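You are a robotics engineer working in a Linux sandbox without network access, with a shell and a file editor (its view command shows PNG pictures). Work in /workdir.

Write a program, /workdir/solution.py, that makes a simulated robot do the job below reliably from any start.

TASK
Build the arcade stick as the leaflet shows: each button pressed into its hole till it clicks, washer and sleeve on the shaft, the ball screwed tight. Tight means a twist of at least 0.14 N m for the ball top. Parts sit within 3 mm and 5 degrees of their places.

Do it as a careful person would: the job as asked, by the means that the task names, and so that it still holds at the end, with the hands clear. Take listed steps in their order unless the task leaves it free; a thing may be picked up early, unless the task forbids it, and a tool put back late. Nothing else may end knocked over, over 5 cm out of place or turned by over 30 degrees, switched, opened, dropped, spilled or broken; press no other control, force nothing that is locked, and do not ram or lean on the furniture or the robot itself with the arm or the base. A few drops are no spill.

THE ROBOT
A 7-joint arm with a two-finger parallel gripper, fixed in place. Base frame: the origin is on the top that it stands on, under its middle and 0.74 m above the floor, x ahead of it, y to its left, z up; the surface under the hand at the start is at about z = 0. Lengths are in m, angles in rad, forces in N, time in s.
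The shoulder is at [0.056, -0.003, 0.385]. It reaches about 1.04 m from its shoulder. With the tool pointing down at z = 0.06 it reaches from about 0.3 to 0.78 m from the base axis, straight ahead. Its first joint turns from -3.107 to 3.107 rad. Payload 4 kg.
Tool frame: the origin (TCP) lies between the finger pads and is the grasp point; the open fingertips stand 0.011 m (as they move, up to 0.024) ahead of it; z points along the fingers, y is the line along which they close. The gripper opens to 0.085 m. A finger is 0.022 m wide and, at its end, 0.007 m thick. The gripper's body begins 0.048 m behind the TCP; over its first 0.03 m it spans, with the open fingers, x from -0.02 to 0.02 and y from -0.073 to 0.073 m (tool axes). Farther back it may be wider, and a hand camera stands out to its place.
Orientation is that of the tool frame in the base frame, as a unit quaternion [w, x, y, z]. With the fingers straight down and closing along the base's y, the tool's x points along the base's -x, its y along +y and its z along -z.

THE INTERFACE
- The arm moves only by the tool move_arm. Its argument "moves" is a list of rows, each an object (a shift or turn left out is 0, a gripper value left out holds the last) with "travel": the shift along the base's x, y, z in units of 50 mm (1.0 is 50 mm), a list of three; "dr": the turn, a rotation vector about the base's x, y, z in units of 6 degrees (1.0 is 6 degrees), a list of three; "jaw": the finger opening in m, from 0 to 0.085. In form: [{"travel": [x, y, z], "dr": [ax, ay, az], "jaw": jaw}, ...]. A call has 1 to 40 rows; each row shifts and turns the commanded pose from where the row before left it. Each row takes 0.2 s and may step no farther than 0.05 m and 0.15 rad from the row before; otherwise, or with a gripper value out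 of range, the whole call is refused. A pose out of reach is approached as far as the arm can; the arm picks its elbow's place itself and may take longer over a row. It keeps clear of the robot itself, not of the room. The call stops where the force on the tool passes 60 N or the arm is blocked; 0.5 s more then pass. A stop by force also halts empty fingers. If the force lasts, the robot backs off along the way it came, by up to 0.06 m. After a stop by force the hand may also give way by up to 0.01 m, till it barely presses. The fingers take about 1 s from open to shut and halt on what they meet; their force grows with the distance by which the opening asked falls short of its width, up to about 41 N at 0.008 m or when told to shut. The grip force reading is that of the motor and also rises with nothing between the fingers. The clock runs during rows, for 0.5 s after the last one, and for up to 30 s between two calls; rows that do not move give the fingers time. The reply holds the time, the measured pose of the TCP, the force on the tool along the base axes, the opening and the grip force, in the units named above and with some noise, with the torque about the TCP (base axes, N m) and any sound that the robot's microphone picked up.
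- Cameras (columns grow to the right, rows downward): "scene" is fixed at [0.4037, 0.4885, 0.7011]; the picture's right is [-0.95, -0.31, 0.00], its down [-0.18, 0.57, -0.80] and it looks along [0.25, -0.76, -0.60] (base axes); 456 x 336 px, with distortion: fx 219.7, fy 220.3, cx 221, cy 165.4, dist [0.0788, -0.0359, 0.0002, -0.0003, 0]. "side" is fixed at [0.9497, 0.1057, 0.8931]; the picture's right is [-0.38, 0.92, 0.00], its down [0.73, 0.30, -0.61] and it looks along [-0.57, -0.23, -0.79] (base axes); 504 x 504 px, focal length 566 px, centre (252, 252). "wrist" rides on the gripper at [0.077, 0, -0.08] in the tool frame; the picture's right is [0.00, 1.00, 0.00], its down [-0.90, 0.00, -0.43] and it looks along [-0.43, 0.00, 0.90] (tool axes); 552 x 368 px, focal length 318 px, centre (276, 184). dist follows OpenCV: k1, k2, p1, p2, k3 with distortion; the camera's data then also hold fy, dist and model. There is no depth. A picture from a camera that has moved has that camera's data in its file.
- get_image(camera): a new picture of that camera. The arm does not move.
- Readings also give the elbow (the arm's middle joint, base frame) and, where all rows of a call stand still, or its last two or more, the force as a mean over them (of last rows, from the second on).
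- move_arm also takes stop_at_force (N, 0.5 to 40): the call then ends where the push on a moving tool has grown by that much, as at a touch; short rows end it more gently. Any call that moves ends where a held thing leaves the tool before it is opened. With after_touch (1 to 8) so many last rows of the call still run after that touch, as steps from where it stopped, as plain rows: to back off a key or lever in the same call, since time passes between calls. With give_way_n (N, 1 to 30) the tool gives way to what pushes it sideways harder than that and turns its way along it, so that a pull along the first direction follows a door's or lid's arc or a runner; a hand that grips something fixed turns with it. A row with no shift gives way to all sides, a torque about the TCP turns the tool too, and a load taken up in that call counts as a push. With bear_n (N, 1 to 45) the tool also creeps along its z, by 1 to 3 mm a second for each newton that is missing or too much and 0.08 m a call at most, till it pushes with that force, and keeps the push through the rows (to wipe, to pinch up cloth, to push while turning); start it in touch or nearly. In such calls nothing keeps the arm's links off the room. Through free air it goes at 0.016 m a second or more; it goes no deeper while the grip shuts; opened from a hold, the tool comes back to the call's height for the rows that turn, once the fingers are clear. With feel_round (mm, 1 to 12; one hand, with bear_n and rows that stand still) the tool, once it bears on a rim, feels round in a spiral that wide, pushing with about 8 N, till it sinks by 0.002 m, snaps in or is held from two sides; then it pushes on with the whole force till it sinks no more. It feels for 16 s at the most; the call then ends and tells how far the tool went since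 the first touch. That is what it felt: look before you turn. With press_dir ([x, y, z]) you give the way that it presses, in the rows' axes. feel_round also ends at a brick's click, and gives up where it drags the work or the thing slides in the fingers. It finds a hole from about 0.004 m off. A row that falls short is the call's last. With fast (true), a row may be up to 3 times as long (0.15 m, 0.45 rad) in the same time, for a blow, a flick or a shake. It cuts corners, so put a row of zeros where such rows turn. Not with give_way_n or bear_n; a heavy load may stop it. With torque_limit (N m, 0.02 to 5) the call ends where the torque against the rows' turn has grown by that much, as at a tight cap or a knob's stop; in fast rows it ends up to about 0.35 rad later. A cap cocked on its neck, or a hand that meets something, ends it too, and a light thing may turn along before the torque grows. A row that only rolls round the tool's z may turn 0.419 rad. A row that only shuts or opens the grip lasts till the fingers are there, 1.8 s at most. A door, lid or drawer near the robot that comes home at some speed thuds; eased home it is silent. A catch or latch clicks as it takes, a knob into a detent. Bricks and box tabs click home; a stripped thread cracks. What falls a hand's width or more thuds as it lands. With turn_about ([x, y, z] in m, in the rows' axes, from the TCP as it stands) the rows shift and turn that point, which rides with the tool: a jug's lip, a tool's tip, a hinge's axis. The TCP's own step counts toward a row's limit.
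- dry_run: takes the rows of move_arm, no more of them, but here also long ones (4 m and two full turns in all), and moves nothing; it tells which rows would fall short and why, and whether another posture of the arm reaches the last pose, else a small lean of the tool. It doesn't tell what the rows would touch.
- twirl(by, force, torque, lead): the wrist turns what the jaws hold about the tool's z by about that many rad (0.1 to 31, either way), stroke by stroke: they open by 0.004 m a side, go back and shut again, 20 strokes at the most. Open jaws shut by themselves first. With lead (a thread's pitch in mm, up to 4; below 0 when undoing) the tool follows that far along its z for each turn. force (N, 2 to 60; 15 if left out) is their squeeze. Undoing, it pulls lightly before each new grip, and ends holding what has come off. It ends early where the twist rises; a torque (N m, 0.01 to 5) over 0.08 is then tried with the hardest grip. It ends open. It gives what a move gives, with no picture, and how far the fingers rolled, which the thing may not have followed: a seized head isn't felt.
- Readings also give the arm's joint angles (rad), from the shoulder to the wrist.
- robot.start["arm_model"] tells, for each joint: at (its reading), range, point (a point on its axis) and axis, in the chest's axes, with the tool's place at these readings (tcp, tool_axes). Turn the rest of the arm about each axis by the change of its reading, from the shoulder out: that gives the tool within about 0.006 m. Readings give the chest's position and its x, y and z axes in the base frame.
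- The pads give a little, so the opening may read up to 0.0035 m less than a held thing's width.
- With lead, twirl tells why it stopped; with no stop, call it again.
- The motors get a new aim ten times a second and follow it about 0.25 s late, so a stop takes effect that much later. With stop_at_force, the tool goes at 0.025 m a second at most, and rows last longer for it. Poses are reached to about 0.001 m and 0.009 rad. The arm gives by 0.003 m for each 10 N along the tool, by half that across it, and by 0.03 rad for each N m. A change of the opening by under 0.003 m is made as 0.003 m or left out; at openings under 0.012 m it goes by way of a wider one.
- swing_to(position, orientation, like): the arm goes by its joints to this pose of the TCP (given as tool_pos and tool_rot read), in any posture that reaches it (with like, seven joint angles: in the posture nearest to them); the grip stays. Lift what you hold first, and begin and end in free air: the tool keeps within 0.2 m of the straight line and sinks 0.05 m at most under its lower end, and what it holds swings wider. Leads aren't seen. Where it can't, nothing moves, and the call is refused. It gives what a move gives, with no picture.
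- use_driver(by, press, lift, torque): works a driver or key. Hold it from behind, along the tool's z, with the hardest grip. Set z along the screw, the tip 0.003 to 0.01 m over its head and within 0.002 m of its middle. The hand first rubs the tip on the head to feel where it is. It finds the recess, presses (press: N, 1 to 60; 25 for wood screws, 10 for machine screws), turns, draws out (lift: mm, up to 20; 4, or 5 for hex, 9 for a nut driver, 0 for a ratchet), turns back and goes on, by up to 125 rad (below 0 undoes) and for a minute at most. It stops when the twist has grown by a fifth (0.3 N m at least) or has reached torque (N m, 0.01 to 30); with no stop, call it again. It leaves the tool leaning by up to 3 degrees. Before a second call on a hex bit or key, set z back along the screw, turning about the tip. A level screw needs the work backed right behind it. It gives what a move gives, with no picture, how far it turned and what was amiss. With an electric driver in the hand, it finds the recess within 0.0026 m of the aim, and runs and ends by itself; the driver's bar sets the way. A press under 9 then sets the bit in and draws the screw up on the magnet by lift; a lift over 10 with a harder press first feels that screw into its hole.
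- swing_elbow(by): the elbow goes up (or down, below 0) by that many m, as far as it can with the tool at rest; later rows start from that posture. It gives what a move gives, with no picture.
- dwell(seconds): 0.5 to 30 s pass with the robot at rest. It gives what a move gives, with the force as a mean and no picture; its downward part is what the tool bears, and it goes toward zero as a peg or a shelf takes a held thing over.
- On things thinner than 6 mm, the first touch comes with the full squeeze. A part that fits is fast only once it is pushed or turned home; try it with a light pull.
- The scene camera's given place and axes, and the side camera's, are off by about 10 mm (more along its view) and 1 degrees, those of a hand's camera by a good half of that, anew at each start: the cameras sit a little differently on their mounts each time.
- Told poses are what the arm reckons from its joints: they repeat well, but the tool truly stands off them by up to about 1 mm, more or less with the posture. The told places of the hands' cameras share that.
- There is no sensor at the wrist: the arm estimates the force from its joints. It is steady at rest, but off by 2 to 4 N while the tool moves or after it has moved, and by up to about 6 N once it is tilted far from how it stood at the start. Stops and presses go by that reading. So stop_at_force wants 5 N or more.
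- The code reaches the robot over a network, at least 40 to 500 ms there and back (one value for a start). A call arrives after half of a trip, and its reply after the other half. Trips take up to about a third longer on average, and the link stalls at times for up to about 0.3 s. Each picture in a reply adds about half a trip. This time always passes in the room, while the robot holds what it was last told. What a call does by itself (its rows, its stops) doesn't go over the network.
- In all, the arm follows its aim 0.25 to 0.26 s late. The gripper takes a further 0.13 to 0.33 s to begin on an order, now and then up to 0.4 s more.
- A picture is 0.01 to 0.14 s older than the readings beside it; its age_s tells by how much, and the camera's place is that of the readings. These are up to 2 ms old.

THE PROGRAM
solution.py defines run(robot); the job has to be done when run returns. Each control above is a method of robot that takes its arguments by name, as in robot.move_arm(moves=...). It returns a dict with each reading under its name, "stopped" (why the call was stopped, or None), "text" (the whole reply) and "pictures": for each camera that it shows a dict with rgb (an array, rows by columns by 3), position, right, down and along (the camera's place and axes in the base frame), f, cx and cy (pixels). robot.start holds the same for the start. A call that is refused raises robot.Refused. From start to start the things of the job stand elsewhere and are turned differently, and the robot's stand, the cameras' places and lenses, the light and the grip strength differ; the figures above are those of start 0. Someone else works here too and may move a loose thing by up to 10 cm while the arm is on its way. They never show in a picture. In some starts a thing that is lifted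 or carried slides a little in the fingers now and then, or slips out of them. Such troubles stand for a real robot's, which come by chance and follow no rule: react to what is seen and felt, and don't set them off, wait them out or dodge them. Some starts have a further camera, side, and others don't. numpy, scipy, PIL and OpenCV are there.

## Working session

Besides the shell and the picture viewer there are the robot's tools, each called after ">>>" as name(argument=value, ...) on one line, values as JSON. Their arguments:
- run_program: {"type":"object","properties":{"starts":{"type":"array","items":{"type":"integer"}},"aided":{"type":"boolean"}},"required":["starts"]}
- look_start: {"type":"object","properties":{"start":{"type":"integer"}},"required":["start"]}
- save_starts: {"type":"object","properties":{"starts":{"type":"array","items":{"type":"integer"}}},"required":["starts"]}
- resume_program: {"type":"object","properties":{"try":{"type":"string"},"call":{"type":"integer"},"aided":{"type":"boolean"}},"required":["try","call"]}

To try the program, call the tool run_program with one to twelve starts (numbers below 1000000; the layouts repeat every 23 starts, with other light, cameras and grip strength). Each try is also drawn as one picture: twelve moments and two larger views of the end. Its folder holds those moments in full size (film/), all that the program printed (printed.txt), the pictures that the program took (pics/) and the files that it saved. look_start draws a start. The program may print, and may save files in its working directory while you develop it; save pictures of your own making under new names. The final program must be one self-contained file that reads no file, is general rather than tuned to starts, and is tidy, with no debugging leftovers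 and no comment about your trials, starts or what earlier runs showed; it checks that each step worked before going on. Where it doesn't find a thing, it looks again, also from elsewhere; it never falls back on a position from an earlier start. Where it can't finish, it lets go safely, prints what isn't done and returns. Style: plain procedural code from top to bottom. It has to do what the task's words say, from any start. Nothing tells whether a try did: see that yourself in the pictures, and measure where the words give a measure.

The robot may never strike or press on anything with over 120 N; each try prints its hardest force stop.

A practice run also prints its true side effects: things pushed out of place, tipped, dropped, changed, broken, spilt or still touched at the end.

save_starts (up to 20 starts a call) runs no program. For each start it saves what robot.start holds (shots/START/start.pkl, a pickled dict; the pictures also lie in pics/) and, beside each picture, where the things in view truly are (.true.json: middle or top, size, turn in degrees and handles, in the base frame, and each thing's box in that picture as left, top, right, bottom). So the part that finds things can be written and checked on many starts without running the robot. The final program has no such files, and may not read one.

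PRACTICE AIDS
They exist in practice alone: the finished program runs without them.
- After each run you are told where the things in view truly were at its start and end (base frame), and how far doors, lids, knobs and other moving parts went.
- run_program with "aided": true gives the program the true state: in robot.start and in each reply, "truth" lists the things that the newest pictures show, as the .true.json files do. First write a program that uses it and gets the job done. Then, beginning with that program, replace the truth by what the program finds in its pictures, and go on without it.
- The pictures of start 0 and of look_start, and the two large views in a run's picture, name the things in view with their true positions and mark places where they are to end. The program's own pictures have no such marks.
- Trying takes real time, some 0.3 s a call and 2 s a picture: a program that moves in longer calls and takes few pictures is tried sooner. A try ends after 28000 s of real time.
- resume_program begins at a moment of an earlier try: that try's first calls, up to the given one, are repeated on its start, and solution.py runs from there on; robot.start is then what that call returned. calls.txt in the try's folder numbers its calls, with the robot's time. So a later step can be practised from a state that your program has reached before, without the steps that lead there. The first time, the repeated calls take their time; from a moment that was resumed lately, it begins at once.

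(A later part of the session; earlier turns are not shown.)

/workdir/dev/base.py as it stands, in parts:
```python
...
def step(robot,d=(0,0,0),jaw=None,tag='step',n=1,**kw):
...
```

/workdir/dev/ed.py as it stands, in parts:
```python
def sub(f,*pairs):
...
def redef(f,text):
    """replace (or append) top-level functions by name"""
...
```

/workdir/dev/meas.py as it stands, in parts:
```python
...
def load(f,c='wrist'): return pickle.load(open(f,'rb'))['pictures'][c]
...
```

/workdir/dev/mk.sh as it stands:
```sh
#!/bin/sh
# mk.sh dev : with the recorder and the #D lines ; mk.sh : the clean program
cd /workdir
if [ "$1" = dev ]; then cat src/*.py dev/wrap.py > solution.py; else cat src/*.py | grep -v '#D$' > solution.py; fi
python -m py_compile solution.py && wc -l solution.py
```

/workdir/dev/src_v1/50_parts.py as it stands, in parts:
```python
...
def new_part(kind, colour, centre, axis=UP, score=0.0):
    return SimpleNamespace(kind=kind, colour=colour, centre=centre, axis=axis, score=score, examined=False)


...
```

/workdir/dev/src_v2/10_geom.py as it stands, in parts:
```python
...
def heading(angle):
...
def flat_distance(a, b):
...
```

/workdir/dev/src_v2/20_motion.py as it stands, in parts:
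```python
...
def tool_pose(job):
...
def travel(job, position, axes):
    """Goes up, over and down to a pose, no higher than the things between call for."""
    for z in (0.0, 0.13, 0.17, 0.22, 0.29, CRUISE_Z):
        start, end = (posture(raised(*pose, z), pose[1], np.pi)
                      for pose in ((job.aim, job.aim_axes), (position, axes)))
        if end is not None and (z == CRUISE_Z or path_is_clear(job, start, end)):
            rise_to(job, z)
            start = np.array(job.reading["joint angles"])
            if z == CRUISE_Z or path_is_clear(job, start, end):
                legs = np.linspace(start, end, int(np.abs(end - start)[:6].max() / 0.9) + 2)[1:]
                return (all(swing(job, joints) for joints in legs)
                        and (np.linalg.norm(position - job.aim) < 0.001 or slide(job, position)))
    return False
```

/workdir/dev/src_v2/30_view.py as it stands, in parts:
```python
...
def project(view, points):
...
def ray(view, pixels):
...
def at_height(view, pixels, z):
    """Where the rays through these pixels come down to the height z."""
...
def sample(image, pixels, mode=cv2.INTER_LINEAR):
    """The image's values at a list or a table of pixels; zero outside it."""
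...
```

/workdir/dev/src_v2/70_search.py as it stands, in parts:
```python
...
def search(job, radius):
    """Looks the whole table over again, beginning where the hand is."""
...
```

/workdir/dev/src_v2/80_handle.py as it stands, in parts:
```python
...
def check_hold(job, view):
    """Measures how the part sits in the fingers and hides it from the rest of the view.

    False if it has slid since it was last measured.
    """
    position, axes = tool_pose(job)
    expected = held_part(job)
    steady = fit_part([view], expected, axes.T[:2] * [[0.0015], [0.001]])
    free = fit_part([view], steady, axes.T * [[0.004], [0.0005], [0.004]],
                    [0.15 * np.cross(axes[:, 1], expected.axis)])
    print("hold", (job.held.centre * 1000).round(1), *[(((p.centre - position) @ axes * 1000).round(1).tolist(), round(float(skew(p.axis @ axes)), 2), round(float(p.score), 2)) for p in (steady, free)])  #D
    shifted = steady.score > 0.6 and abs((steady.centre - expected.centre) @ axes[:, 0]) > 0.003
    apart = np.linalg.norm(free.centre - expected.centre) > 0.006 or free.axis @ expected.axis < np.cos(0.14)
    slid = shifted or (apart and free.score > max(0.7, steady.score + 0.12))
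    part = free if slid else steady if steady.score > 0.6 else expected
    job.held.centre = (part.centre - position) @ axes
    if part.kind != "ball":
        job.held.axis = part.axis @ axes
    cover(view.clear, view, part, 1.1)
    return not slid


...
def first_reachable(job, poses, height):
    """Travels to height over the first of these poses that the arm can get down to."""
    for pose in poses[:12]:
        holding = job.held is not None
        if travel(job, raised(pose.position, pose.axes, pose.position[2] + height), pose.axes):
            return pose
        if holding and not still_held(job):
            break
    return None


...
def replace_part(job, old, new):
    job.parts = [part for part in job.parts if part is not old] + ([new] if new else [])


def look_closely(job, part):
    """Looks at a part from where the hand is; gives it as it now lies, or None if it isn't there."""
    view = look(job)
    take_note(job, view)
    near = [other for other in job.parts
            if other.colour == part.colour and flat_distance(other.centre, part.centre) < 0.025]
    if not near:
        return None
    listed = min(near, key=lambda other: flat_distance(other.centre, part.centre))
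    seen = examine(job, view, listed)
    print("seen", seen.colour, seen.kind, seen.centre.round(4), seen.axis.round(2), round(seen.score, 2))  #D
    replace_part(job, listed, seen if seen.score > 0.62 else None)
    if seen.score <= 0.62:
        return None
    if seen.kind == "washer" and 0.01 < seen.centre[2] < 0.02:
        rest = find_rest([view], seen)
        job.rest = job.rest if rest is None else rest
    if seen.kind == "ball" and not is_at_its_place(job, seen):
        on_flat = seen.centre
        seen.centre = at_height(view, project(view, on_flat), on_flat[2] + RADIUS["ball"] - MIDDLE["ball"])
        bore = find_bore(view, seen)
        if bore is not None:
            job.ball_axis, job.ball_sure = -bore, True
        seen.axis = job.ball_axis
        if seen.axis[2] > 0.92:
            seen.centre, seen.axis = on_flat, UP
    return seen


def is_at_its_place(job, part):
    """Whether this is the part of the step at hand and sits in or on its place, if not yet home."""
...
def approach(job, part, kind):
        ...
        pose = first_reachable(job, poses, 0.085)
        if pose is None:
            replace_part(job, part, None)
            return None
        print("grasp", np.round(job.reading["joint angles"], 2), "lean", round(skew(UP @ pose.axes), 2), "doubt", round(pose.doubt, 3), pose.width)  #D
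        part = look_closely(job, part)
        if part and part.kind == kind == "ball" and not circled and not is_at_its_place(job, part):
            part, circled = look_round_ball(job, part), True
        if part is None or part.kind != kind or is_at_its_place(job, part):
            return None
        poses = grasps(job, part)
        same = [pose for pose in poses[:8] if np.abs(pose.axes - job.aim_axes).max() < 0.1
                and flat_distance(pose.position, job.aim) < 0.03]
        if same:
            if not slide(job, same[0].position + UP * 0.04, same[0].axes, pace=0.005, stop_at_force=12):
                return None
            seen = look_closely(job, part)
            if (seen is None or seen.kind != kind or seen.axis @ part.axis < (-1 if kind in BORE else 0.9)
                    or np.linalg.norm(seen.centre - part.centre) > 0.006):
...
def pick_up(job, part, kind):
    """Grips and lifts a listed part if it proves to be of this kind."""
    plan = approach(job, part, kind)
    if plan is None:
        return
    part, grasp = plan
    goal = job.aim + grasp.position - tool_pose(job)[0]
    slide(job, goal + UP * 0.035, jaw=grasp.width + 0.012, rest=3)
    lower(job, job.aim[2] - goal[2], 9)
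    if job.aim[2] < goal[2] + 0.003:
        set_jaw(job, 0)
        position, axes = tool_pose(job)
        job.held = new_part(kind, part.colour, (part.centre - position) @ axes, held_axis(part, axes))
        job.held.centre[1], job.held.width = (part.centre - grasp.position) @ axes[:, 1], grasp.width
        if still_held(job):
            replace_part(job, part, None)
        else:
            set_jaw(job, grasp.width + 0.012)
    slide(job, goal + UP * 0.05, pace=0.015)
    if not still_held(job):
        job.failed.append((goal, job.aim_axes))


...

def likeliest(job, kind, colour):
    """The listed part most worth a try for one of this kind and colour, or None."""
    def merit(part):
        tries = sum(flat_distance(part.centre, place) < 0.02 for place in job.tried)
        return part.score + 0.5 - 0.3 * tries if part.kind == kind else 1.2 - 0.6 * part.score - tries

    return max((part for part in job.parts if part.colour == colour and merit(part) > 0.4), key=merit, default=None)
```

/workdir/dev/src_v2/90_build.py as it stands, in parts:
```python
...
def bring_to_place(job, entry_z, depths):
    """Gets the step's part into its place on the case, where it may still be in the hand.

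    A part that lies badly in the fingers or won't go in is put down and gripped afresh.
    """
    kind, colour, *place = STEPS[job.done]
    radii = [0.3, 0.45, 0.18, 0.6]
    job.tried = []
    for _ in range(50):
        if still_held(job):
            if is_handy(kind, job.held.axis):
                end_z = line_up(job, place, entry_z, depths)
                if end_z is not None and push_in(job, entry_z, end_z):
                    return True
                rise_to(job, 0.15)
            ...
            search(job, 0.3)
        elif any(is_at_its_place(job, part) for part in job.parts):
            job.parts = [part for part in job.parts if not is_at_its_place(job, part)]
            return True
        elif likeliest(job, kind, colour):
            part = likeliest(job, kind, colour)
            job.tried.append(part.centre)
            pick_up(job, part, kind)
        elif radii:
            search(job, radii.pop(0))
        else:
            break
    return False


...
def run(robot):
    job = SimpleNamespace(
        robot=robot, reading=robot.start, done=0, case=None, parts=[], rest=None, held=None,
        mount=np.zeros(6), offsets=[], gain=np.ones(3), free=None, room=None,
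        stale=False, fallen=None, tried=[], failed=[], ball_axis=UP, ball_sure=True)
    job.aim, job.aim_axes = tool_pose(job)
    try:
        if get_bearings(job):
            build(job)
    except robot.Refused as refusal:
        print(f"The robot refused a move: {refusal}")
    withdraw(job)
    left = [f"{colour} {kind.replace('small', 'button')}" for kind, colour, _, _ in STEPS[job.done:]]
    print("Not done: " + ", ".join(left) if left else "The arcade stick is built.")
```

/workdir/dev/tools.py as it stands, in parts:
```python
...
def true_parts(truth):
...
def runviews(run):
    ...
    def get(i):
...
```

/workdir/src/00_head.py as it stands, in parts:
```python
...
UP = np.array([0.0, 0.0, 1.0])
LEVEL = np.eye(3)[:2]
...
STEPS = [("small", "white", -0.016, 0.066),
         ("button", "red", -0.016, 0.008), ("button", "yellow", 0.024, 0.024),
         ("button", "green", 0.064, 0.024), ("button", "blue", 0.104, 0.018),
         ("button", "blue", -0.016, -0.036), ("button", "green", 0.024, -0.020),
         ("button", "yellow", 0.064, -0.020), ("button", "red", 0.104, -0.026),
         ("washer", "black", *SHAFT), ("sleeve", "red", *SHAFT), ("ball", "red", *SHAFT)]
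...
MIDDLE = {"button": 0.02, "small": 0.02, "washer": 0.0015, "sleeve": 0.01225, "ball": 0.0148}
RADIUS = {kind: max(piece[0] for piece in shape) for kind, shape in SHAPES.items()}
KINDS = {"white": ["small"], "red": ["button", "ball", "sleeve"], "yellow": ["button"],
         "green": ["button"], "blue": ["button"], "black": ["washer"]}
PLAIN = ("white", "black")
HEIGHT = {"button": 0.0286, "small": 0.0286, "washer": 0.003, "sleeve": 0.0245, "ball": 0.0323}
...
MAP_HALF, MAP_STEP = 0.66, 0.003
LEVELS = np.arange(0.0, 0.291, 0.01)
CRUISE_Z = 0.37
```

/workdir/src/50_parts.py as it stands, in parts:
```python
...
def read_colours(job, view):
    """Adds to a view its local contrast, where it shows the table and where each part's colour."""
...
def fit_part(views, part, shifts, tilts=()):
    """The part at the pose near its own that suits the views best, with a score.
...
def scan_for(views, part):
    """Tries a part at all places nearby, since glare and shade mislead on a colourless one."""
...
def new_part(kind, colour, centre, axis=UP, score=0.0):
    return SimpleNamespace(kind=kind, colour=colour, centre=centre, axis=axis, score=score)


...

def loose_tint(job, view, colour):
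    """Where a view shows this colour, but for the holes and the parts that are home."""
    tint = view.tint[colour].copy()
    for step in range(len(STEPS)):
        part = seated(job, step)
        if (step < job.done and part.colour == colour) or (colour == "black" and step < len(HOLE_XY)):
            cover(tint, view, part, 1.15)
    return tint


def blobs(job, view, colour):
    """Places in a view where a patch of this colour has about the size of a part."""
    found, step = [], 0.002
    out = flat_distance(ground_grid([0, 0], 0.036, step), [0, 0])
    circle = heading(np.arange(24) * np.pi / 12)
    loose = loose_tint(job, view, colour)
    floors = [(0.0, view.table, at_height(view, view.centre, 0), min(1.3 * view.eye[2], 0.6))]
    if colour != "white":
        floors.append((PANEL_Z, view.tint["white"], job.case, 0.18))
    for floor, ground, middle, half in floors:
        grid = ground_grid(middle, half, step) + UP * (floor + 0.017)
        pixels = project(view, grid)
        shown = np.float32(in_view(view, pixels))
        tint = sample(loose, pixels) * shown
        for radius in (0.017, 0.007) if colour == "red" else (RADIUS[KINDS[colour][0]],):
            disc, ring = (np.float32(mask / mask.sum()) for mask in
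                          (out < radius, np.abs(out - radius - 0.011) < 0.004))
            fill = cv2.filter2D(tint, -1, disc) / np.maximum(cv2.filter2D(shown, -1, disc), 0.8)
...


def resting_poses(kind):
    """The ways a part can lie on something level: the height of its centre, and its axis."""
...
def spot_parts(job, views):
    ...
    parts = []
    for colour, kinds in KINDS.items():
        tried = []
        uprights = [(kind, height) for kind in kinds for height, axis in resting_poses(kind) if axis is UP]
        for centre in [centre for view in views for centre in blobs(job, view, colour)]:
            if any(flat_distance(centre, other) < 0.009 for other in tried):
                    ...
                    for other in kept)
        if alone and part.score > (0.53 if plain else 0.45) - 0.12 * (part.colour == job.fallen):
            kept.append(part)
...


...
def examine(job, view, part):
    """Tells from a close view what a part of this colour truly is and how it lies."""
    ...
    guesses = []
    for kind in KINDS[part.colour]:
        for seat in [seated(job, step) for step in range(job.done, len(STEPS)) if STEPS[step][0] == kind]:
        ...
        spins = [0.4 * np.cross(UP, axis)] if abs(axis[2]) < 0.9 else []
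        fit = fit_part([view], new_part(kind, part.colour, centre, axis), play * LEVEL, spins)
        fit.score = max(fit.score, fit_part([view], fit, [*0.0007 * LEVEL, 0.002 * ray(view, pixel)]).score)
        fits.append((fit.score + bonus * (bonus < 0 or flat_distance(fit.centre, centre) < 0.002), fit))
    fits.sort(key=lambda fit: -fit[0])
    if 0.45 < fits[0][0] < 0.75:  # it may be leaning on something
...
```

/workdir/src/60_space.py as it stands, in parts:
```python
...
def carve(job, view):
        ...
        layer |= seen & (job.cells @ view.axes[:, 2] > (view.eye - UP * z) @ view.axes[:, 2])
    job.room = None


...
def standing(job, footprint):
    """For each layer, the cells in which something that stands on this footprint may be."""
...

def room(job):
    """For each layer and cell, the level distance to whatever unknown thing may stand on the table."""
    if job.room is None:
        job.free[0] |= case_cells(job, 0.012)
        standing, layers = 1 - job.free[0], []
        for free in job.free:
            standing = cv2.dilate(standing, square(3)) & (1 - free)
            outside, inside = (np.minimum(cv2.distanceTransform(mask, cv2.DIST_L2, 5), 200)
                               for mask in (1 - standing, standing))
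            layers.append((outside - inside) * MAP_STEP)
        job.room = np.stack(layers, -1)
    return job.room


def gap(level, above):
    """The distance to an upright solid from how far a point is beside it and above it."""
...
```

```bash
cd /workdir/dev && python - <<'EOF'
from ed import *
sub('60_space','''    job.room = None
''','''    job.heights, job.room = (standing(job, 1) * LEVELS[:, None, None]).max(0), None
''')
redef('60_space','''
def room(job):
    """For each layer and cell, the level distance to whatever unknown thing may stand on the table."""
    if job.room is None:
        footprint, layers = np.ones_like(job.free[0]), []
        for part in job.parts:
            if is_low(job, part):
                footprint[cells_near(job, part.centre, 0.042 if part.kind == "washer" else 0.021)] = 0
        for layer in standing(job, footprint):
            outside, inside = (np.minimum(cv2.distanceTransform(mask, cv2.DIST_L2, 5), 200)
                               for mask in (1 - layer, layer))
            layers.append((outside - inside) * MAP_STEP)
        job.room = np.stack(layers, -1)
    return job.room
''')
sub('60_space','def room(job):','''def cells_near(job, point, radius):
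    return flat_distance(job.cells, point) < radius


def is_low(job, part):
    """Whether free space has been seen close over a part, so that it is no patch on a tall thing."""
    heights = job.heights[cells_near(job, part.centre, RADIUS[part.kind])]
    return len(heights) > 0 and np.median(heights) < 0.075


def room(job):''')
sub('50_parts','''        if alone and part.score > (0.53 if plain else 0.45) - 0.12 * (part.colour == job.fallen):''',
'''        if alone and part.score > (0.7 if plain else 0.55) - 0.22 * (part.colour == job.fallen):''',
'''axis=axis, score=score)''','''axis=axis, score=score, examined=False)''',
'''        fit = fit_part([view], new_part(kind, part.colour, centre, axis), play * LEVEL, spins)
''','''        fit = new_part(kind, part.colour, centre, axis)
        if part.colour in PLAIN and bonus <= 0 and not spins:
            fit, play = scan_for([view], fit), 0.001
        fit = fit_part([view], fit, play * LEVEL, spins)
''')
sub('80_handle','''    job.parts = [part for part in job.parts if part is not old] + ([new] if new else [])
''','''    job.parts = [part for part in job.parts if part is not old] + ([new] if new else [])
    job.room = None
''','''    seen = examine(job, view, listed)
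''','''    seen = examine(job, view, listed)
    seen.examined = True
''','poses[:12]','poses[:36]')
redef('80_handle','''
def likeliest(job, kind, colour):
    """The listed part most worth a try for one of this kind and colour, or None.

    From afar the ball looks like a button, and a fallen part may look like any other.
    """
    def merit(part):
        tries = sum(flat_distance(part.centre, place) < 0.02 for place in job.tried)
        if part.kind == kind or not (part.examined or "sleeve" in (kind, part.kind)):
            return part.score + 0.2 + 0.3 * is_low(job, part) - 0.3 * tries
        return 0.9 - 0.6 * part.score + 0.3 * is_low(job, part) - tries

    return max((part for part in job.parts if part.colour == colour and merit(part) > 0.4), key=merit, default=None)
''')
EOF
cat > mkclose.py <<'EOF'
# dataset of close looks
from tools import *
out=[]
for d in sorted(glob.glob('/workdir/runs/01[34567]_*')):
    run=d.split('/')[-1]; log,get=runviews(run); done=0
    for i,l in enumerate(log):
        if l[0]=='get_image' and ('look_closely' in l[3] or 'approach' in l[3].split('<')[1]):
            v=get(i); pos=tool_pose(v.job)[0]; P=true_parts(v.truth)
            if not P: continue
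            p=min(P,key=lambda p:flat_distance(p.centre,pos))
            if flat_distance(p.centre,pos)>0.03 or p.colour not in('red','white','black'): continue
            v.part=p; v.run=run; v.job.robot=None; v.job.reading={k:x for k,x in v.job.reading.items() if k not in('pictures','truth')}; v.job.offsets=None
            for k in ('rgb','relief','table','tint','truth'): delattr(v,k)
            out.append(v)
pickle.dump(out,open('close.pkl','wb')); import collections; print(collections.Counter((v.part.kind,round(v.part.t['tilt']/10)) for v in out))
EOF
python mkclose.py; ls -la close.pkl
```

```text
Counter({('button', 0): 150, ('small', 0): 72, ('washer', 0): 70, ('sleeve', 0): 69, ('ball', 0): 59, ('button', 12): 4, ('ball', 12): 4, ('sleeve', 9): 4, ('button', 18): 2, ('ball', 10): 2})
-rw-r--r-- 1 agent agent 355133137 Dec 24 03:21 close.pkl
```

```bash
cd /workdir/dev && cat >> tools.py <<'EOF'
def closeviews(sel=None):
    for v in pickle.load(open('/workdir/dev/close.pkl','rb')):
        if sel is None or sel(v):
            v.rgb=cv2.GaussianBlur(np.float32(v.raw),(0,0),0.7); read_colours(v.job,v); yield v
            del v.rgb,v.relief,v.tint
EOF
cat > t4.py <<'EOF'
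from tools import *
R=[]
for v in closeviews(lambda v:v.part.kind in('ball','button') and v.part.t['tilt']<5):
    p=v.part; F={}
    for kind in ('button','ball'):
        c=at_height(v,project(v,p.centre),MIDDLE[kind]); px=project(v,c)
        f=fit_part([v],new_part(kind,'red',c),0.004*LEVEL)
        f.score=max(f.score,fit_part([v],f,[*0.0007*LEVEL,0.002*ray(v,px)]).score); F[kind]=f
    b=F['ball']; r=RADIUS['ball']*v.f/np.linalg.norm(b.centre-v.eye)
    spokes=project(v,b.centre)+r*heading(np.arange(24)*np.pi/12)[:,None,:2]*np.linspace(0.25,0.85,13)[:,None]
    red=sample(v.rgb[...,0].copy(),spokes)+5
    dip=(np.minimum(red[:,:-4],red[:,4:])/red[:,2:-2]-1).max(1)
    R.append((p.kind=='ball',F['button'].score,F['ball'].score,np.sort(dip)[-6]))
R=np.array(R)
for k in (0,1):
    A=R[R[:,0]==k]; print(k,len(A)); 
    for name,x in (('button',A[:,1]),('ball',A[:,2]),('ball-button',A[:,2]-A[:,1]),('dip',A[:,3])): print('  ',name,np.percentile(x,[0,2,10,50,90,98,100]).round(3))
EOF
python t4.py
```

```text
0 150
   button [0.591 0.729 0.803 0.894 0.971 0.994 1.031]
   ball [0.426 0.502 0.592 0.733 0.84  0.871 0.891]
   ball-button [-0.353 -0.31  -0.277 -0.184 -0.017  0.041  0.1  ]
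   dip [0.011 0.03  0.069 0.155 0.339 0.426 0.536]
1 59
   button [0.513 0.574 0.636 0.821 0.862 0.892 0.908]
   ball [0.758 0.766 0.808 0.91  0.96  1.019 1.025]
   ball-button [-0.001  0.006  0.042  0.103  0.251  0.279  0.28 ]
   dip [-0.018 -0.016 -0.001  0.007  0.029  0.042  0.049]
```

```bash
cd /workdir/dev && cat >> t4.py <<'EOF'
for w in (0.5,1,2):
    x=R[:,2]-R[:,1]-w*np.clip(R[:,3]-0.03,0,None)
    print(w,np.sort(x[R[:,0]==0])[-5:].round(3),np.sort(x[R[:,0]==1])[:5].round(3))
EOF
python t4.py | tail -3
```

```text
0.5 [-0.009 -0.     0.002  0.024  0.032] [-0.001  0.003  0.018  0.023  0.03 ]
1 [-0.034 -0.018 -0.017  0.002  0.032] [-0.001  0.003  0.018  0.023  0.03 ]
2 [-0.068 -0.059 -0.032  0.002  0.031] [-0.001  0.003  0.018  0.023  0.03 ]
```

```bash
cd /workdir/dev && python - <<'EOF'
from ed import *
sub('00_head','''KINDS = {"white": ["small"], "red": ["button", "ball", "sleeve"], "yellow": ["button"],
         "green": ["button"], "blue": ["button"], "black": ["washer"]}
''','')
sub('50_parts','''def loose_tint(''','''def kinds_left(job, colour):
    """The kinds of part of this colour that are still loose, the largest first."""
    return sorted({step[0] for step in STEPS[job.done:] if step[1] == colour}, key=RADIUS.get, reverse=True)


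def loose_tint(''',
'''        for radius in (0.017, 0.007) if colour == "red" else (RADIUS[KINDS[colour][0]],):''','''        for radius in map(RADIUS.get, kinds_left(job, colour)):''',
'''    for colour, kinds in KINDS.items():
        tried = []
        uprights = [(kind, height) for kind in kinds for height, axis in resting_poses(kind) if axis is UP]
''','''    for colour in sorted({step[1] for step in STEPS[job.done:]}):
        tried = []
        uprights = [(kind, height) for kind in kinds_left(job, colour)
                    for height, axis in resting_poses(kind) if axis is UP]
''','for kind in KINDS[part.colour]:','for kind in kinds_left(job, part.colour):',
'''        fits.append((fit.score + bonus * (bonus < 0 or flat_distance(fit.centre, centre) < 0.002), fit))
''','''        bonus *= bonus < 0 or flat_distance(fit.centre, centre) < 0.002
        fits.append((fit.score + bonus + 0.02 * (kind == "ball"), fit))
''')
sub('80_handle','''    slid = shifted or (apart and free.score > max(0.7, steady.score + 0.12))''','''    slid = shifted or (apart and steady.score < 0.6 and free.score > 0.75)''',
'''        if part is None or part.kind != kind or is_at_its_place(job, part):
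            return None
''','''        if part is None or part.kind != kind or is_at_its_place(job, part):
            return None
''','''    if plan is None:
        return
''','''    if plan is None:
        job.failed.append((job.aim, job.aim_axes))
        return
''')
sub('20_motion','''    """Goes up, over and down to a pose, no higher than the things between call for."""
    for z in (0.0, 0.13, 0.17, 0.22, 0.29, CRUISE_Z):
''','''    """Goes up, over and down to a pose; a part is carried no higher than it has to be."""
    low = job.held or flat_distance(position, job.aim) < 0.05
    for z in (0.0, 0.13, 0.17, 0.22, 0.29, CRUISE_Z)[0 if low else 3:]:
''')
sub('90_build','''        elif radii:
            search(job, radii.pop(0))
''','''        elif radii:
            job.fallen = colour if len(radii) < 4 else job.fallen
            search(job, radii.pop(0))
''','radii = [0.3, 0.45, 0.18, 0.6]','radii = [0.3, 0.35, 0.18, 0.5]','free=None, room=None,','free=None, heights=None, room=None,')
EOF
grep -n "KINDS\|job.failed\|\.fallen" ../src/*.py; ./mk.sh dev
```

```text
../src/50_parts.py:245:        if alone and part.score > (0.7 if plain else 0.55) - 0.22 * (part.colour == job.fallen):
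../src/60_space.py:160:    for position, axes in job.failed:
../src/80_handle.py:42:        job.held, job.stale, job.fallen = None, True, job.held.colour
../src/80_handle.py:226:        job.failed.append((job.aim, job.aim_axes))
../src/80_handle.py:243:        job.failed.append((goal, job.aim_axes))
../src/90_build.py:96:            job.fallen = colour if len(radii) < 4 else job.fallen
../src/90_build.py:192:            job.done, job.fallen, failures = job.done + 1, None, 0
../src/90_build.py:195:            job.stale, job.fallen, failures = True, colour, failures + 1
1607 solution.py
```

>>> run_program(starts=[18,19,21,22,8,0], aided=true)

```text
start 18: the program ran to its end; ended at 1310 s after 513 calls; force stops 0; side effects: none; picture: runs/018_start18/film.png
truly, at the start (base frame, m): arcade stick case middle [0.476, -0.111, 0.047], turned -92.0 degrees; dust washer middle [0.637, -0.292, 0.016], turned -100.0 degrees; shaft sleeve middle [0.41, -0.357, 0.012], turned 53.0 degrees; red arcade button middle [0.285, -0.074, 0.014], turned -133.0 degrees; yellow arcade button middle [0.668, -0.366, 0.014], turned -75.0 degrees; green arcade button middle [0.355, -0.302, 0.014], turned -124.0 degrees; blue arcade button middle [0.287, -0.377, 0.014], turned 80.0 degrees; blue arcade button middle [0.282, -0.187, 0.014], turned -5.0 degrees; green arcade button middle [0.793, -0.158, 0.014], turned 22.0 degrees; yellow arcade button middle [0.539, -0.309, 0.014], turned -94.0 degrees; red arcade button middle [0.579, -0.382, 0.014], turned -163.0 degrees; small arcade button middle [0.19, -0.401, 0.014], turned 117.0 degrees; ball top middle [0.651, -0.193, 0.016], turned -26.0 degrees; washer rest middle [0.637, -0.292, 0.007], turned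 -100.0 degrees; black lotion pump middle [0.183, -0.315, 0.111], slid to -0.0 (shut 0.0, open 0.006); arcade stick leaflet middle [0.5, -0.544, 0.133], turned 177.0 degrees
truly, at the end (base frame, m): arcade stick case middle [0.476, -0.111, 0.047], turned -92.0 degrees; dust washer middle [0.474, -0.023, 0.058], turned -97.0 degrees; shaft sleeve middle [0.474, -0.023, 0.071], turned 6.0 degrees; red arcade button middle [0.484, -0.096, 0.051], turned -139.0 degrees; yellow arcade button middle [0.499, -0.136, 0.051], turned 157.0 degrees; green arcade button middle [0.455, -0.135, 0.051], turned 162.0 degrees; blue arcade button middle [0.491, -0.216, 0.051], turned -78.0 degrees; blue arcade button middle [0.44, -0.094, 0.051], turned 32.0 degrees; green arcade button middle [0.498, -0.176, 0.051], turned -57.0 degrees; yellow arcade button middle [0.454, -0.175, 0.051], turned 98.0 degrees; red arcade button middle [0.447, -0.215, 0.051], turned 103.0 degrees; small arcade button middle [0.542, -0.097, 0.051], turned 113.0 degrees; ball top middle [0.474, -0.023, 0.1], turned -49.0 degrees; washer rest middle [0.637, -0.292, 0.007], turned -100.0 degrees; teal cover middle [0.2, -0.22, 0.014], turned -90.0 degrees; black lotion pump middle [0.182, -0.312, 0.111], slid to -0.0 (shut 0.0, open 0.006)
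truly, parts that move: black lotion pump slides from 0 (shut) to 6 (open) mm: -0 at the start, -0 to -0 on the way, -0 at the end; red mist button slides from 0 (shut) to 5 (open) mm: -0 at the start, -0 to -0 on the way, -0 at the end; teal mist button slides from 0 (shut) to 5 (open) mm: -0 at the start, -0 to -0 on the way, -0 at the end; long pump slides from 0 (shut) to 20 (open) mm: -0 at the start, -0 to -0 on the way, -0 at the end
The arcade stick is built.

start 19: the program ran to its end; ended at 854 s after 370 calls; force stops 0; side effects: none; picture: runs/018_start19/film.png
truly, at the start (base frame, m): arcade stick case middle [0.485, -0.25, 0.047], turned -179.0 degrees; dust washer middle [0.681, -0.366, 0.016], turned -98.0 degrees; shaft sleeve middle [0.713, -0.295, 0.012], turned 40.0 degrees; red arcade button middle [0.297, -0.41, 0.014], turned 104.0 degrees; yellow arcade button middle [0.787, -0.351, 0.014], turned 167.0 degrees; green arcade button middle [0.22, -0.436, 0.014], turned 52.0 degrees; blue arcade button middle [0.47, -0.396, 0.014], turned 95.0 degrees; blue arcade button middle [0.355, -0.045, 0.014], turned -114.0 degrees; green arcade button middle [0.695, -0.247, 0.014], turned -46.0 degrees; yellow arcade button middle [0.248, -0.307, 0.014], turned 80.0 degrees; red arcade button middle [0.259, -0.186, 0.014], turned -109.0 degrees; small arcade button middle [0.462, -0.098, 0.014], turned 142.0 degrees; ball top middle [0.69, -0.118, 0.016], turned 126.0 degrees; black lotion pump middle [0.133, -0.315, 0.111], slid to -0.0 (shut 0.0, open 0.006); black lotion top middle [0.133, -0.32, 0.053], turned 90.0 degrees; teal cover middle [0.15, -0.22, 0.014], turned -90.0 degrees
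truly, at the end (base frame, m): arcade stick case middle [0.485, -0.25, 0.047], turned -179.0 degrees; dust washer middle [0.572, -0.243, 0.058], turned -112.0 degrees; shaft sleeve middle [0.572, -0.243, 0.071], turned -11.0 degrees; red arcade button middle [0.38, -0.226, 0.051], turned -35.0 degrees; yellow arcade button middle [0.461, -0.274, 0.051], turned 39.0 degrees; green arcade button middle [0.46, -0.23, 0.051], turned 28.0 degrees; blue arcade button middle [0.381, -0.27, 0.051], turned -8.0 degrees; blue arcade button middle [0.5, -0.213, 0.051], turned -162.0 degrees; green arcade button middle [0.421, -0.275, 0.051], turned -32.0 degrees; yellow arcade button middle [0.42, -0.231, 0.051], turned 102.0 degrees; red arcade button middle [0.501, -0.257, 0.051], turned -116.0 degrees; small arcade button middle [0.502, -0.315, 0.051], turned -172.0 degrees; ball top middle [0.573, -0.244, 0.1], turned 82.0 degrees; washer rest middle [0.681, -0.366, 0.007], turned -98.0 degrees; arcade stick leaflet middle [0.469, -0.544, 0.133], turned 180.0 degrees
truly, parts that move: black lotion pump slides from 0 (shut) to 6 (open) mm: -0 at the start, -0 to -0 on the way, -0 at the end; red mist button slides from 0 (shut) to 5 (open) mm: -0 at the start, -0 to -0 on the way, -0 at the end
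The arcade stick is built.

start 21: the program ran to its end; ended at 972 s after 362 calls; force stops 0; side effects: none; picture: runs/018_start21/film.png
truly, at the start (base frame, m): arcade stick case middle [0.535, -0.249, 0.047], turned -179.0 degrees; dust washer middle [0.738, -0.353, 0.016], turned -94.0 degrees; shaft sleeve middle [0.85, -0.332, 0.012], turned -2.0 degrees; red arcade button middle [0.333, -0.246, 0.014], turned -56.0 degrees; yellow arcade button middle [0.832, -0.22, 0.014], turned 66.0 degrees; green arcade button middle [0.65, -0.391, 0.014], turned -137.0 degrees; blue arcade button middle [0.246, -0.278, 0.014], turned 95.0 degrees; blue arcade button middle [0.376, -0.015, 0.014], turned 160.0 degrees; green arcade button middle [0.718, -0.08, 0.014], turned 5.0 degrees; yellow arcade button middle [0.334, -0.377, 0.014], turned -135.0 degrees; red arcade button middle [0.349, -0.105, 0.014], turned -128.0 degrees; small arcade button middle [0.39, -0.455, 0.014], turned -38.0 degrees; ball top middle [0.664, -0.094, 0.016], turned -175.0 degrees; black lotion pump middle [0.183, -0.315, 0.111], slid to -0.0 (shut 0.0, open 0.006); black lotion top middle [0.183, -0.32, 0.053], turned 90.0 degrees; red mist button middle [0.135, -0.32, 0.111], slid to -0.0 (shut 0.0, open 0.005)
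truly, at the end (base frame, m): arcade stick case middle [0.535, -0.249, 0.047], turned -179.0 degrees; dust washer middle [0.623, -0.244, 0.058], turned -109.0 degrees; shaft sleeve middle [0.622, -0.244, 0.071], turned 1.0 degrees; red arcade button middle [0.43, -0.224, 0.051], turned -120.0 degrees; yellow arcade button middle [0.511, -0.273, 0.051], turned 107.0 degrees; green arcade button middle [0.471, -0.274, 0.051], turned 133.0 degrees; blue arcade button middle [0.431, -0.268, 0.051], turned 63.0 degrees; blue arcade button middle [0.55, -0.213, 0.051], turned 139.0 degrees; green arcade button middle [0.51, -0.229, 0.051], turned 34.0 degrees; yellow arcade button middle [0.47, -0.23, 0.051], turned -123.0 degrees; red arcade button middle [0.551, -0.257, 0.051], turned -144.0 degrees; small arcade button middle [0.551, -0.315, 0.051], turned -169.0 degrees; ball top middle [0.623, -0.244, 0.1], turned -118.0 degrees; washer rest middle [0.738, -0.353, 0.007], turned -94.0 degrees; arcade stick leaflet middle [0.649, -0.551, 0.133], turned -179.0 degrees
truly, parts that move: black lotion pump slides from 0 (shut) to 6 (open) mm: -0 at the start, -0 to -0 on the way, -0 at the end; red mist button slides from 0 (shut) to 5 (open) mm: -0 at the start, -0 to -0 on the way, -0 at the end; teal mist button slides from 0 (shut) to 5 (open) mm: -0 at the start, -0 to -0 on the way, -0 at the end
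The arcade stick is built.

start 22: the program ran to its end; ended at 897 s after 369 calls; force stops 0; side effects: none; picture: runs/018_start22/film.png
truly, at the start (base frame, m): arcade stick case middle [0.518, -0.255, 0.047], turned -178.0 degrees; dust washer middle [0.718, -0.358, 0.016], turned -118.0 degrees; shaft sleeve middle [0.635, -0.407, 0.012], turned -77.0 degrees; red arcade button middle [0.457, -0.022, 0.014], turned 136.0 degrees; yellow arcade button middle [0.734, -0.222, 0.014], turned -6.0 degrees; green arcade button middle [0.286, -0.261, 0.014], turned -55.0 degrees; blue arcade button middle [0.259, -0.401, 0.014], turned -169.0 degrees; blue arcade button middle [0.531, -0.112, 0.014], turned -24.0 degrees; green arcade button middle [0.88, -0.187, 0.014], turned -140.0 degrees; yellow arcade button middle [0.355, -0.091, 0.014], turned -78.0 degrees; red arcade button middle [0.229, -0.164, 0.014], turned -82.0 degrees; small arcade button middle [0.41, -0.112, 0.014], turned -77.0 degrees; ball top middle [0.7, -0.112, 0.016], turned 120.0 degrees; arcade stick leaflet middle [0.523, -0.543, 0.133], turned 178.0 degrees; black lotion pump middle [0.183, -0.315, 0.111], slid to -0.0 (shut 0.0, open 0.006); black lotion top middle [0.183, -0.32, 0.053], turned 90.0 degrees
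truly, at the end (base frame, m): arcade stick case middle [0.518, -0.255, 0.047], turned -178.0 degrees; dust washer middle [0.606, -0.249, 0.058], turned -114.0 degrees; shaft sleeve middle [0.605, -0.248, 0.071], turned 160.0 degrees; red arcade button middle [0.413, -0.232, 0.051], turned 117.0 degrees; yellow arcade button middle [0.453, -0.237, 0.051], turned 12.0 degrees; green arcade button middle [0.493, -0.235, 0.051], turned -175.0 degrees; blue arcade button middle [0.414, -0.276, 0.051], turned 79.0 degrees; blue arcade button middle [0.533, -0.218, 0.051], turned -19.0 degrees; green arcade button middle [0.454, -0.281, 0.051], turned -160.0 degrees; yellow arcade button middle [0.494, -0.279, 0.051], turned -47.0 degrees; red arcade button middle [0.534, -0.262, 0.051], turned -61.0 degrees; small arcade button middle [0.535, -0.32, 0.051], turned -46.0 degrees; ball top middle [0.605, -0.248, 0.1], turned 25.0 degrees; washer rest middle [0.717, -0.358, 0.007], turned -118.0 degrees; arcade stick leaflet middle [0.523, -0.543, 0.133], turned 178.0 degrees; black lotion pump middle [0.183, -0.315, 0.111], slid to -0.0 (shut 0.0, open 0.006)
truly, parts that move: black lotion pump slides from 0 (shut) to 6 (open) mm: -0 at the start, -0 to -0 on the way, -0 at the end; red mist button slides from 0 (shut) to 5 (open) mm: -0 at the start, -0 to -0 on the way, -0 at the end
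The arcade stick is built.

start 8: the program ran to its end; ended at 1129 s after 471 calls; force stops 0; side effects: none; picture: runs/018_start8/film.png
truly, at the start (base frame, m): arcade stick case middle [0.472, -0.166, 0.047], turned -96.0 degrees; dust washer middle [0.698, -0.311, 0.016], turned -72.0 degrees; shaft sleeve middle [0.781, -0.274, 0.012], turned 112.0 degrees; red arcade button middle [0.316, -0.16, 0.014], turned 24.0 degrees; yellow arcade button middle [0.704, -0.096, 0.014], turned -117.0 degrees; green arcade button middle [0.246, -0.166, 0.014], turned -126.0 degrees; blue arcade button middle [0.273, -0.331, 0.014], turned -119.0 degrees; blue arcade button middle [0.209, -0.302, 0.014], turned 99.0 degrees; green arcade button middle [0.641, -0.212, 0.014], turned 31.0 degrees; yellow arcade button middle [0.227, -0.435, 0.014], turned -7.0 degrees; red arcade button middle [0.416, -0.36, 0.014], turned -155.0 degrees; small arcade button middle [0.313, -0.386, 0.014], turned -9.0 degrees; ball top middle [0.507, -0.394, 0.016], turned 81.0 degrees; black lotion pump middle [0.133, -0.315, 0.111], slid to -0.0 (shut 0.0, open 0.006); red mist button middle [0.085, -0.32, 0.111], slid to -0.0 (shut 0.0, open 0.005); black lotion top middle [0.133, -0.32, 0.053], turned 90.0 degrees
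truly, at the end (base frame, m): arcade stick case middle [0.472, -0.166, 0.047], turned -96.0 degrees; dust washer middle [0.477, -0.078, 0.058], turned -96.0 degrees; shaft sleeve middle [0.477, -0.077, 0.071], turned 108.0 degrees; red arcade button middle [0.481, -0.151, 0.051], turned -6.0 degrees; yellow arcade button middle [0.445, -0.227, 0.051], turned 147.0 degrees; green arcade button middle [0.488, -0.232, 0.051], turned -171.0 degrees; blue arcade button middle [0.438, -0.146, 0.051], turned -82.0 degrees; blue arcade button middle [0.478, -0.271, 0.051], turned 125.0 degrees; green arcade button middle [0.449, -0.187, 0.051], turned -6.0 degrees; yellow arcade button middle [0.493, -0.192, 0.051], turned -143.0 degrees; red arcade button middle [0.434, -0.266, 0.051], turned 115.0 degrees; small arcade button middle [0.539, -0.157, 0.051], turned -78.0 degrees; ball top middle [0.477, -0.078, 0.1], turned 114.0 degrees; washer rest middle [0.698, -0.311, 0.007], turned -72.0 degrees; teal cover middle [0.15, -0.22, 0.014], turned -90.0 degrees; black lotion pump middle [0.133, -0.315, 0.111], slid to -0.0 (shut 0.0, open 0.006)
truly, parts that move: black lotion pump slides from 0 (shut) to 6 (open) mm: -0 at the start, -0 to -0 on the way, -0 at the end; red mist button slides from 0 (shut) to 5 (open) mm: -0 at the start, -0 to -0 on the way, -0 at the end; teal mist button slides from 0 (shut) to 5 (open) mm: -0 at the start, -0 to -0 on the way, -0 at the end
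The arcade stick is built.

start 0: the program ran to its end; ended at 911 s after 377 calls; force stops 0; side effects: none; picture: runs/018_start0/film.png
truly, at the start (base frame, m): arcade stick case middle [0.375, -0.205, 0.047], turned 180.0 degrees; dust washer middle [0.599, -0.204, 0.016], turned -71.0 degrees; shaft sleeve middle [0.448, -0.341, 0.012], turned -66.0 degrees; red arcade button middle [0.466, -0.046, 0.014], turned -103.0 degrees; yellow arcade button middle [0.581, -0.05, 0.014], turned 109.0 degrees; green arcade button middle [0.346, -0.049, 0.014], turned -31.0 degrees; blue arcade button middle [0.177, -0.249, 0.014], turned 79.0 degrees; blue arcade button middle [0.139, -0.121, 0.014], turned -40.0 degrees; green arcade button middle [0.747, -0.295, 0.014], turned -176.0 degrees; yellow arcade button middle [0.354, -0.353, 0.014], turned 9.0 degrees; red arcade button middle [0.122, -0.385, 0.014], turned -145.0 degrees; small arcade button middle [0.142, -0.449, 0.014], turned 2.0 degrees; ball top middle [0.658, -0.065, 0.016], turned 111.0 degrees; arcade stick leaflet middle [0.408, -0.5, 0.133], turned -179.0 degrees; black lotion pump middle [0.033, -0.265, 0.111], slid to -0.0 (shut 0.0, open 0.006); black lotion top middle [0.033, -0.27, 0.053], turned 90.0 degrees
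truly, at the end (base frame, m): arcade stick case middle [0.375, -0.205, 0.047], turned -180.0 degrees; dust washer middle [0.463, -0.201, 0.058], turned -117.0 degrees; shaft sleeve middle [0.463, -0.201, 0.071], turned 177.0 degrees; red arcade button middle [0.391, -0.213, 0.051], turned -81.0 degrees; yellow arcade button middle [0.311, -0.185, 0.051], turned 105.0 degrees; green arcade button middle [0.351, -0.185, 0.051], turned -64.0 degrees; blue arcade button middle [0.391, -0.169, 0.051], turned 23.0 degrees; blue arcade button middle [0.271, -0.223, 0.051], turned -59.0 degrees; green arcade button middle [0.311, -0.229, 0.051], turned -2.0 degrees; yellow arcade button middle [0.351, -0.229, 0.051], turned -79.0 degrees; red arcade button middle [0.271, -0.179, 0.051], turned 143.0 degrees; small arcade button middle [0.391, -0.271, 0.051], turned -152.0 degrees; ball top middle [0.463, -0.201, 0.1], turned 73.0 degrees; washer rest middle [0.599, -0.204, 0.007], turned -71.0 degrees; arcade stick leaflet middle [0.408, -0.5, 0.133], turned -179.0 degrees
truly, parts that move: black lotion pump slides from 0 (shut) to 6 (open) mm: -0 at the start, -0 to -0 on the way, -0 at the end; red mist button slides from 0 (shut) to 5 (open) mm: -0 at the start, -0 to -0 on the way, -0 at the end; teal mist button slides from 0 (shut) to 5 (open) mm: -0 at the start, -0 to -0 on the way, -0 at the end
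The arcade stick is built.
```

```bash
cd /workdir/dev && python s.py 018; python moved.py 018; python p.py 018_start18 | grep -v "hold\|case \[\|pressed\|snap\|twirl\|pushed to\|bore" | cut -c1-150
```

```text
== 018_start0 calls 378 pics 75 feel 0 grasps 16 refused 0 reach 0 The arcade stick is built.
   slid 151 slide<line_up<bring_to yellow arcade  after 12.9s [ 0.8 -0.1  3.3] tilt -0
== 018_start8 calls 472 pics 101 feel 0 grasps 24 refused 0 reach 0 The arcade stick is built.
== 018_start18 calls 514 pics 123 feel 0 grasps 22 refused 0 reach 0 The arcade stick is built.
== 018_start19 calls 371 pics 70 feel 0 grasps 15 refused 0 reach 0 The arcade stick is built.
== 018_start21 calls 363 pics 70 feel 0 grasps 15 refused 0 reach 0 The arcade stick is built.
== 018_start22 calls 370 pics 70 feel 1 grasps 15 refused 0 reach 0 The arcade stick is built.
   436 NOTE caught sleeve 0.0829
018_start18 black lotion top 171 -> 173 [ 0.183 -0.32   0.053] [ 0.183 -0.324  0.056] 90.0 90.0 slide<pick_up<bring_to_place<fit_button
018_start18 black lotion pump 171 -> 173 [ 0.183 -0.314  0.111] [ 0.183 -0.325  0.114] 0 None slide<pick_up<bring_to_place<fit_button
018_start18 red mist top 171 -> 173 [ 0.135 -0.32   0.054] [ 0.135 -0.325  0.056] 90.0 90.0 slide<pick_up<bring_to_place<fit_button
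018_start18 black lotion top 173 -> 174 [ 0.183 -0.324  0.056] [ 0.183 -0.318  0.053] 90.0 90.0 slide<lower<pick_up<bring_to_place
018_start18 black lotion pump 173 -> 174 [ 0.183 -0.325  0.114] [ 0.183 -0.313  0.111] 0 None slide<lower<pick_up<bring_to_place
018_start18 red mist top 173 -> 174 [ 0.135 -0.325  0.056] [ 0.135 -0.319  0.054] 90.0 90.0 slide<lower<pick_up<bring_to_place
27 STEP 0 small white 59.4
71 grasp [-2.49  0.64  0.05  2.09 -0.07  0.42  1.12] lean 0.0 doubt 0.031 0.027000000000000003
124 grasp [-2.7   0.63  0.04  2.13 -0.07  0.39  0.42] lean 0.0 doubt 0.018 0.027000000000000003
126 seen white small [-0.2693 -0.1621  0.02  ] [0. 0. 1.] 0.2
136 grasp [-2.19  0.58  0.03  2.28 -0.07  0.27 -0.79] lean 0.0 doubt 0.05 0.027000000000000003
151 grasp [-2.53  1.12  0.09  2.48 -1.54  1.   -2.58] lean 1.0 doubt -0.004 0.027000000000000003
153 seen white small [ 0.0717 -0.2924  0.02  ] [0. 0. 1.] 0.47
167 grasp [-0.72  0.98  0.05  1.72  0.76  1.04 -2.67] lean 0.8 doubt -0.003 0.027000000000000003
169 seen white small [ 0.1904 -0.4016  0.02  ] [0. 0. 1.] 1.08
172 seen white small [ 0.1896 -0.401   0.02  ] [0. 0. 1.] 1.05
174 move_arm ['slide', 'lower', 'pick_up'] [0.2015, -0.3957, 0.0722] [2.3, 0.3, -2.6] 0.0396 ['stopped in row 3: the force on the tool changed by as m
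188 grasp [-0.82  0.95  0.03  1.66  0.63  1.06  0.51] lean -0.7 doubt -0.001 0.027000000000000003
190 seen white small [ 0.1898 -0.4013  0.02  ] [0. 0. 1.] 0.81
193 seen white small [ 0.1896 -0.401   0.02  ] [0. 0. 1.] 0.77
202 park small lean -0.66 [-0.04  0.    1.  ] [0.556 0.12  0.08 ]
206 move_arm ['slide', 'lower', 'set_down'] [0.5564, 0.1194, 0.0367] [-1.0, 0.4, 0.2] 0.0272 ['stopped in row 10: the force on the tool changed by as 
211 grasp [ 0.22  0.81  0.01  1.64 -0.01  0.69 -0.52] lean 0.0 doubt 0.128 0.027000000000000003
213 seen white small [0.5533 0.1112 0.02  ] [0. 0. 1.] 0.86
215 grasp [ 0.21  0.81 -0.01  1.64  0.01  0.69  0.68] lean 0.0 doubt 0.116 0.027000000000000003
217 seen white small [0.5536 0.1109 0.02  ] [0. 0. 1.] 1.05
220 seen white small [0.5535 0.1109 0.02  ] [0. 0. 1.] 0.98
245 STEP 1 button red 506.8
250 grasp [-0.3   0.56  0.02  2.44 -0.04  0.25  0.04] lean -0.1 doubt 0.108 0.033
252 seen red button [ 0.2849 -0.0739  0.02  ] [0. 0. 1.] 0.94
255 seen red button [ 0.2847 -0.0737  0.02  ] [0. 0. 1.] 0.94
280 STEP 2 button yellow 553.5
286 grasp [-0.37  1.27 -0.    0.62  0.42  1.27  1.44] lean -0.4 doubt 0.029 0.033
288 seen yellow button [ 0.6677 -0.3661  0.02  ] [0. 0. 1.] 0.82
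291 seen yellow button [ 0.6677 -0.366   0.02  ] [0. 0. 1.] 0.83
316 STEP 3 button green 611.0
322 grasp [-0.22  1.33  0.02  0.42 -0.04  1.3   0.19] lean 0.1 doubt 0.017 0.033
324 seen green button [ 0.792  -0.1578  0.02  ] [0. 0. 1.] 0.94
327 seen green button [ 0.7919 -0.1577  0.02  ] [0. 0. 1.] 1.01
353 STEP 4 button blue 664.8
358 grasp [-1.02  0.66 -0.03  2.09  0.29  0.2   2.66] lean -0.2 doubt 0.017 0.033
360 seen blue button [ 0.2868 -0.3771  0.02  ] [0. 0. 1.] 0.87
362 grasp [-0.91  0.7  -0.02  1.98  0.49  0.43  1.52] lean -0.2 doubt 0.019 0.033
364 seen blue button [ 0.2868 -0.3773  0.02  ] [0. 0. 1.] 0.88
367 seen blue button [ 0.2868 -0.3774  0.02  ] [0. 0. 1.] 0.87
394 STEP 5 button blue 735.9
399 grasp [-0.71  0.57 -0.01  2.37  0.01  0.21  0.17] lean 0.0 doubt 0.06 0.033
401 seen blue button [ 0.282  -0.1868  0.02  ] [0. 0. 1.] 1.0
404 seen blue button [ 0.2821 -0.1867  0.02  ] [0. 0. 1.] 0.96
429 STEP 6 button green 784.4
434 grasp [-0.82  0.7  -0.02  1.93  0.02  0.51  1.38] lean 0.0 doubt 0.068 0.033
436 seen green button [ 0.3549 -0.302   0.02  ] [0. 0. 1.] 0.92
439 seen green button [ 0.3551 -0.3017  0.02  ] [0. 0. 1.] 0.92
464 STEP 7 button yellow 835.4
469 grasp [-0.59  0.92 -0.03  1.37  0.03  0.85  1.9 ] lean 0.0 doubt 0.059 0.033
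471 seen yellow button [ 0.5392 -0.3102  0.02  ] [0. 0. 1.] 0.84
474 seen yellow button [ 0.54   -0.3091  0.02  ] [0. 0. 1.] 0.73
499 STEP 8 button red 898.0
504 grasp [-0.32  1.02 -0.    1.13  0.    0.99  0.18] lean 0.0 doubt 0.076 0.033
506 seen red ball [ 0.6515 -0.1928  0.0148] [0. 0. 1.] 0.92
512 grasp [-0.59  0.88  0.01  1.58  0.24  0.3   2.71] lean -0.4 doubt 0.02 0.033
514 seen red button [ 0.5789 -0.3822  0.02  ] [0. 0. 1.] 0.92
517 seen red button [ 0.579  -0.3819  0.02  ] [0. 0. 1.] 0.83
542 STEP 9 washer black 968.9
547 grasp [-0.46  1.09  0.02  0.99 -0.02  1.06  0.01] lean 0.0 doubt 0.046 0.04
549 seen black washer [ 0.6368 -0.2919  0.0155] [0. 0. 1.] 0.95
551 grasp [-0.48  1.09 -0.01  1.    0.01  1.06  0.35] lean 0.0 doubt 0.041 0.04
553 seen black washer [ 0.6372 -0.2923  0.0155] [0. 0. 1.] 1.08
556 seen black washer [ 0.6371 -0.2922  0.0155] [0. 0. 1.] 0.98
580 on shaft washer 0.88 [1.2 0.7 0. ]
581 STEP 10 sleeve red 1017.0
586 grasp [-0.82  0.82 -0.03  1.66  0.03  0.67  1.55] lean 0.0 doubt 0.021 0.0134
588 seen red sleeve [ 0.409  -0.3577  0.0123] [0. 0. 1.] 1.1
591 seen red sleeve [ 0.4096 -0.3573  0.0123] [0. 0. 1.] 1.06
613 on shaft sleeve 0.92 [1.5 0.  0. ]
614 STEP 11 ball red 1062.8
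619 grasp [-0.32  1.03 -0.    1.13  0.01  0.98  0.69] lean 0.0 doubt 0.05 0.035
621 seen red ball [ 0.6521 -0.1927  0.0148] [0. 0. 1.] 0.93
625 seen red ball [ 0.6519 -0.1925  0.0148] [0. 0. 1.] 0.86
641 move_arm ['slide', 'lower', 'push_in'] [0.4738, -0.0233, 0.1201] [-2.7, -0.2, -0.7] 0.034 ['stopped in row 7: the force on the tool changed by as 
662 move_arm ['slide', 'lower', 'press_on'] [0.474, -0.0237, 0.1404] [-1.0, -0.2, 0.0] 0.0 ['stopped in row 17: the force on the tool changed by as mu
663 ball proud -0.0001
666 The arcade stick is built.
```

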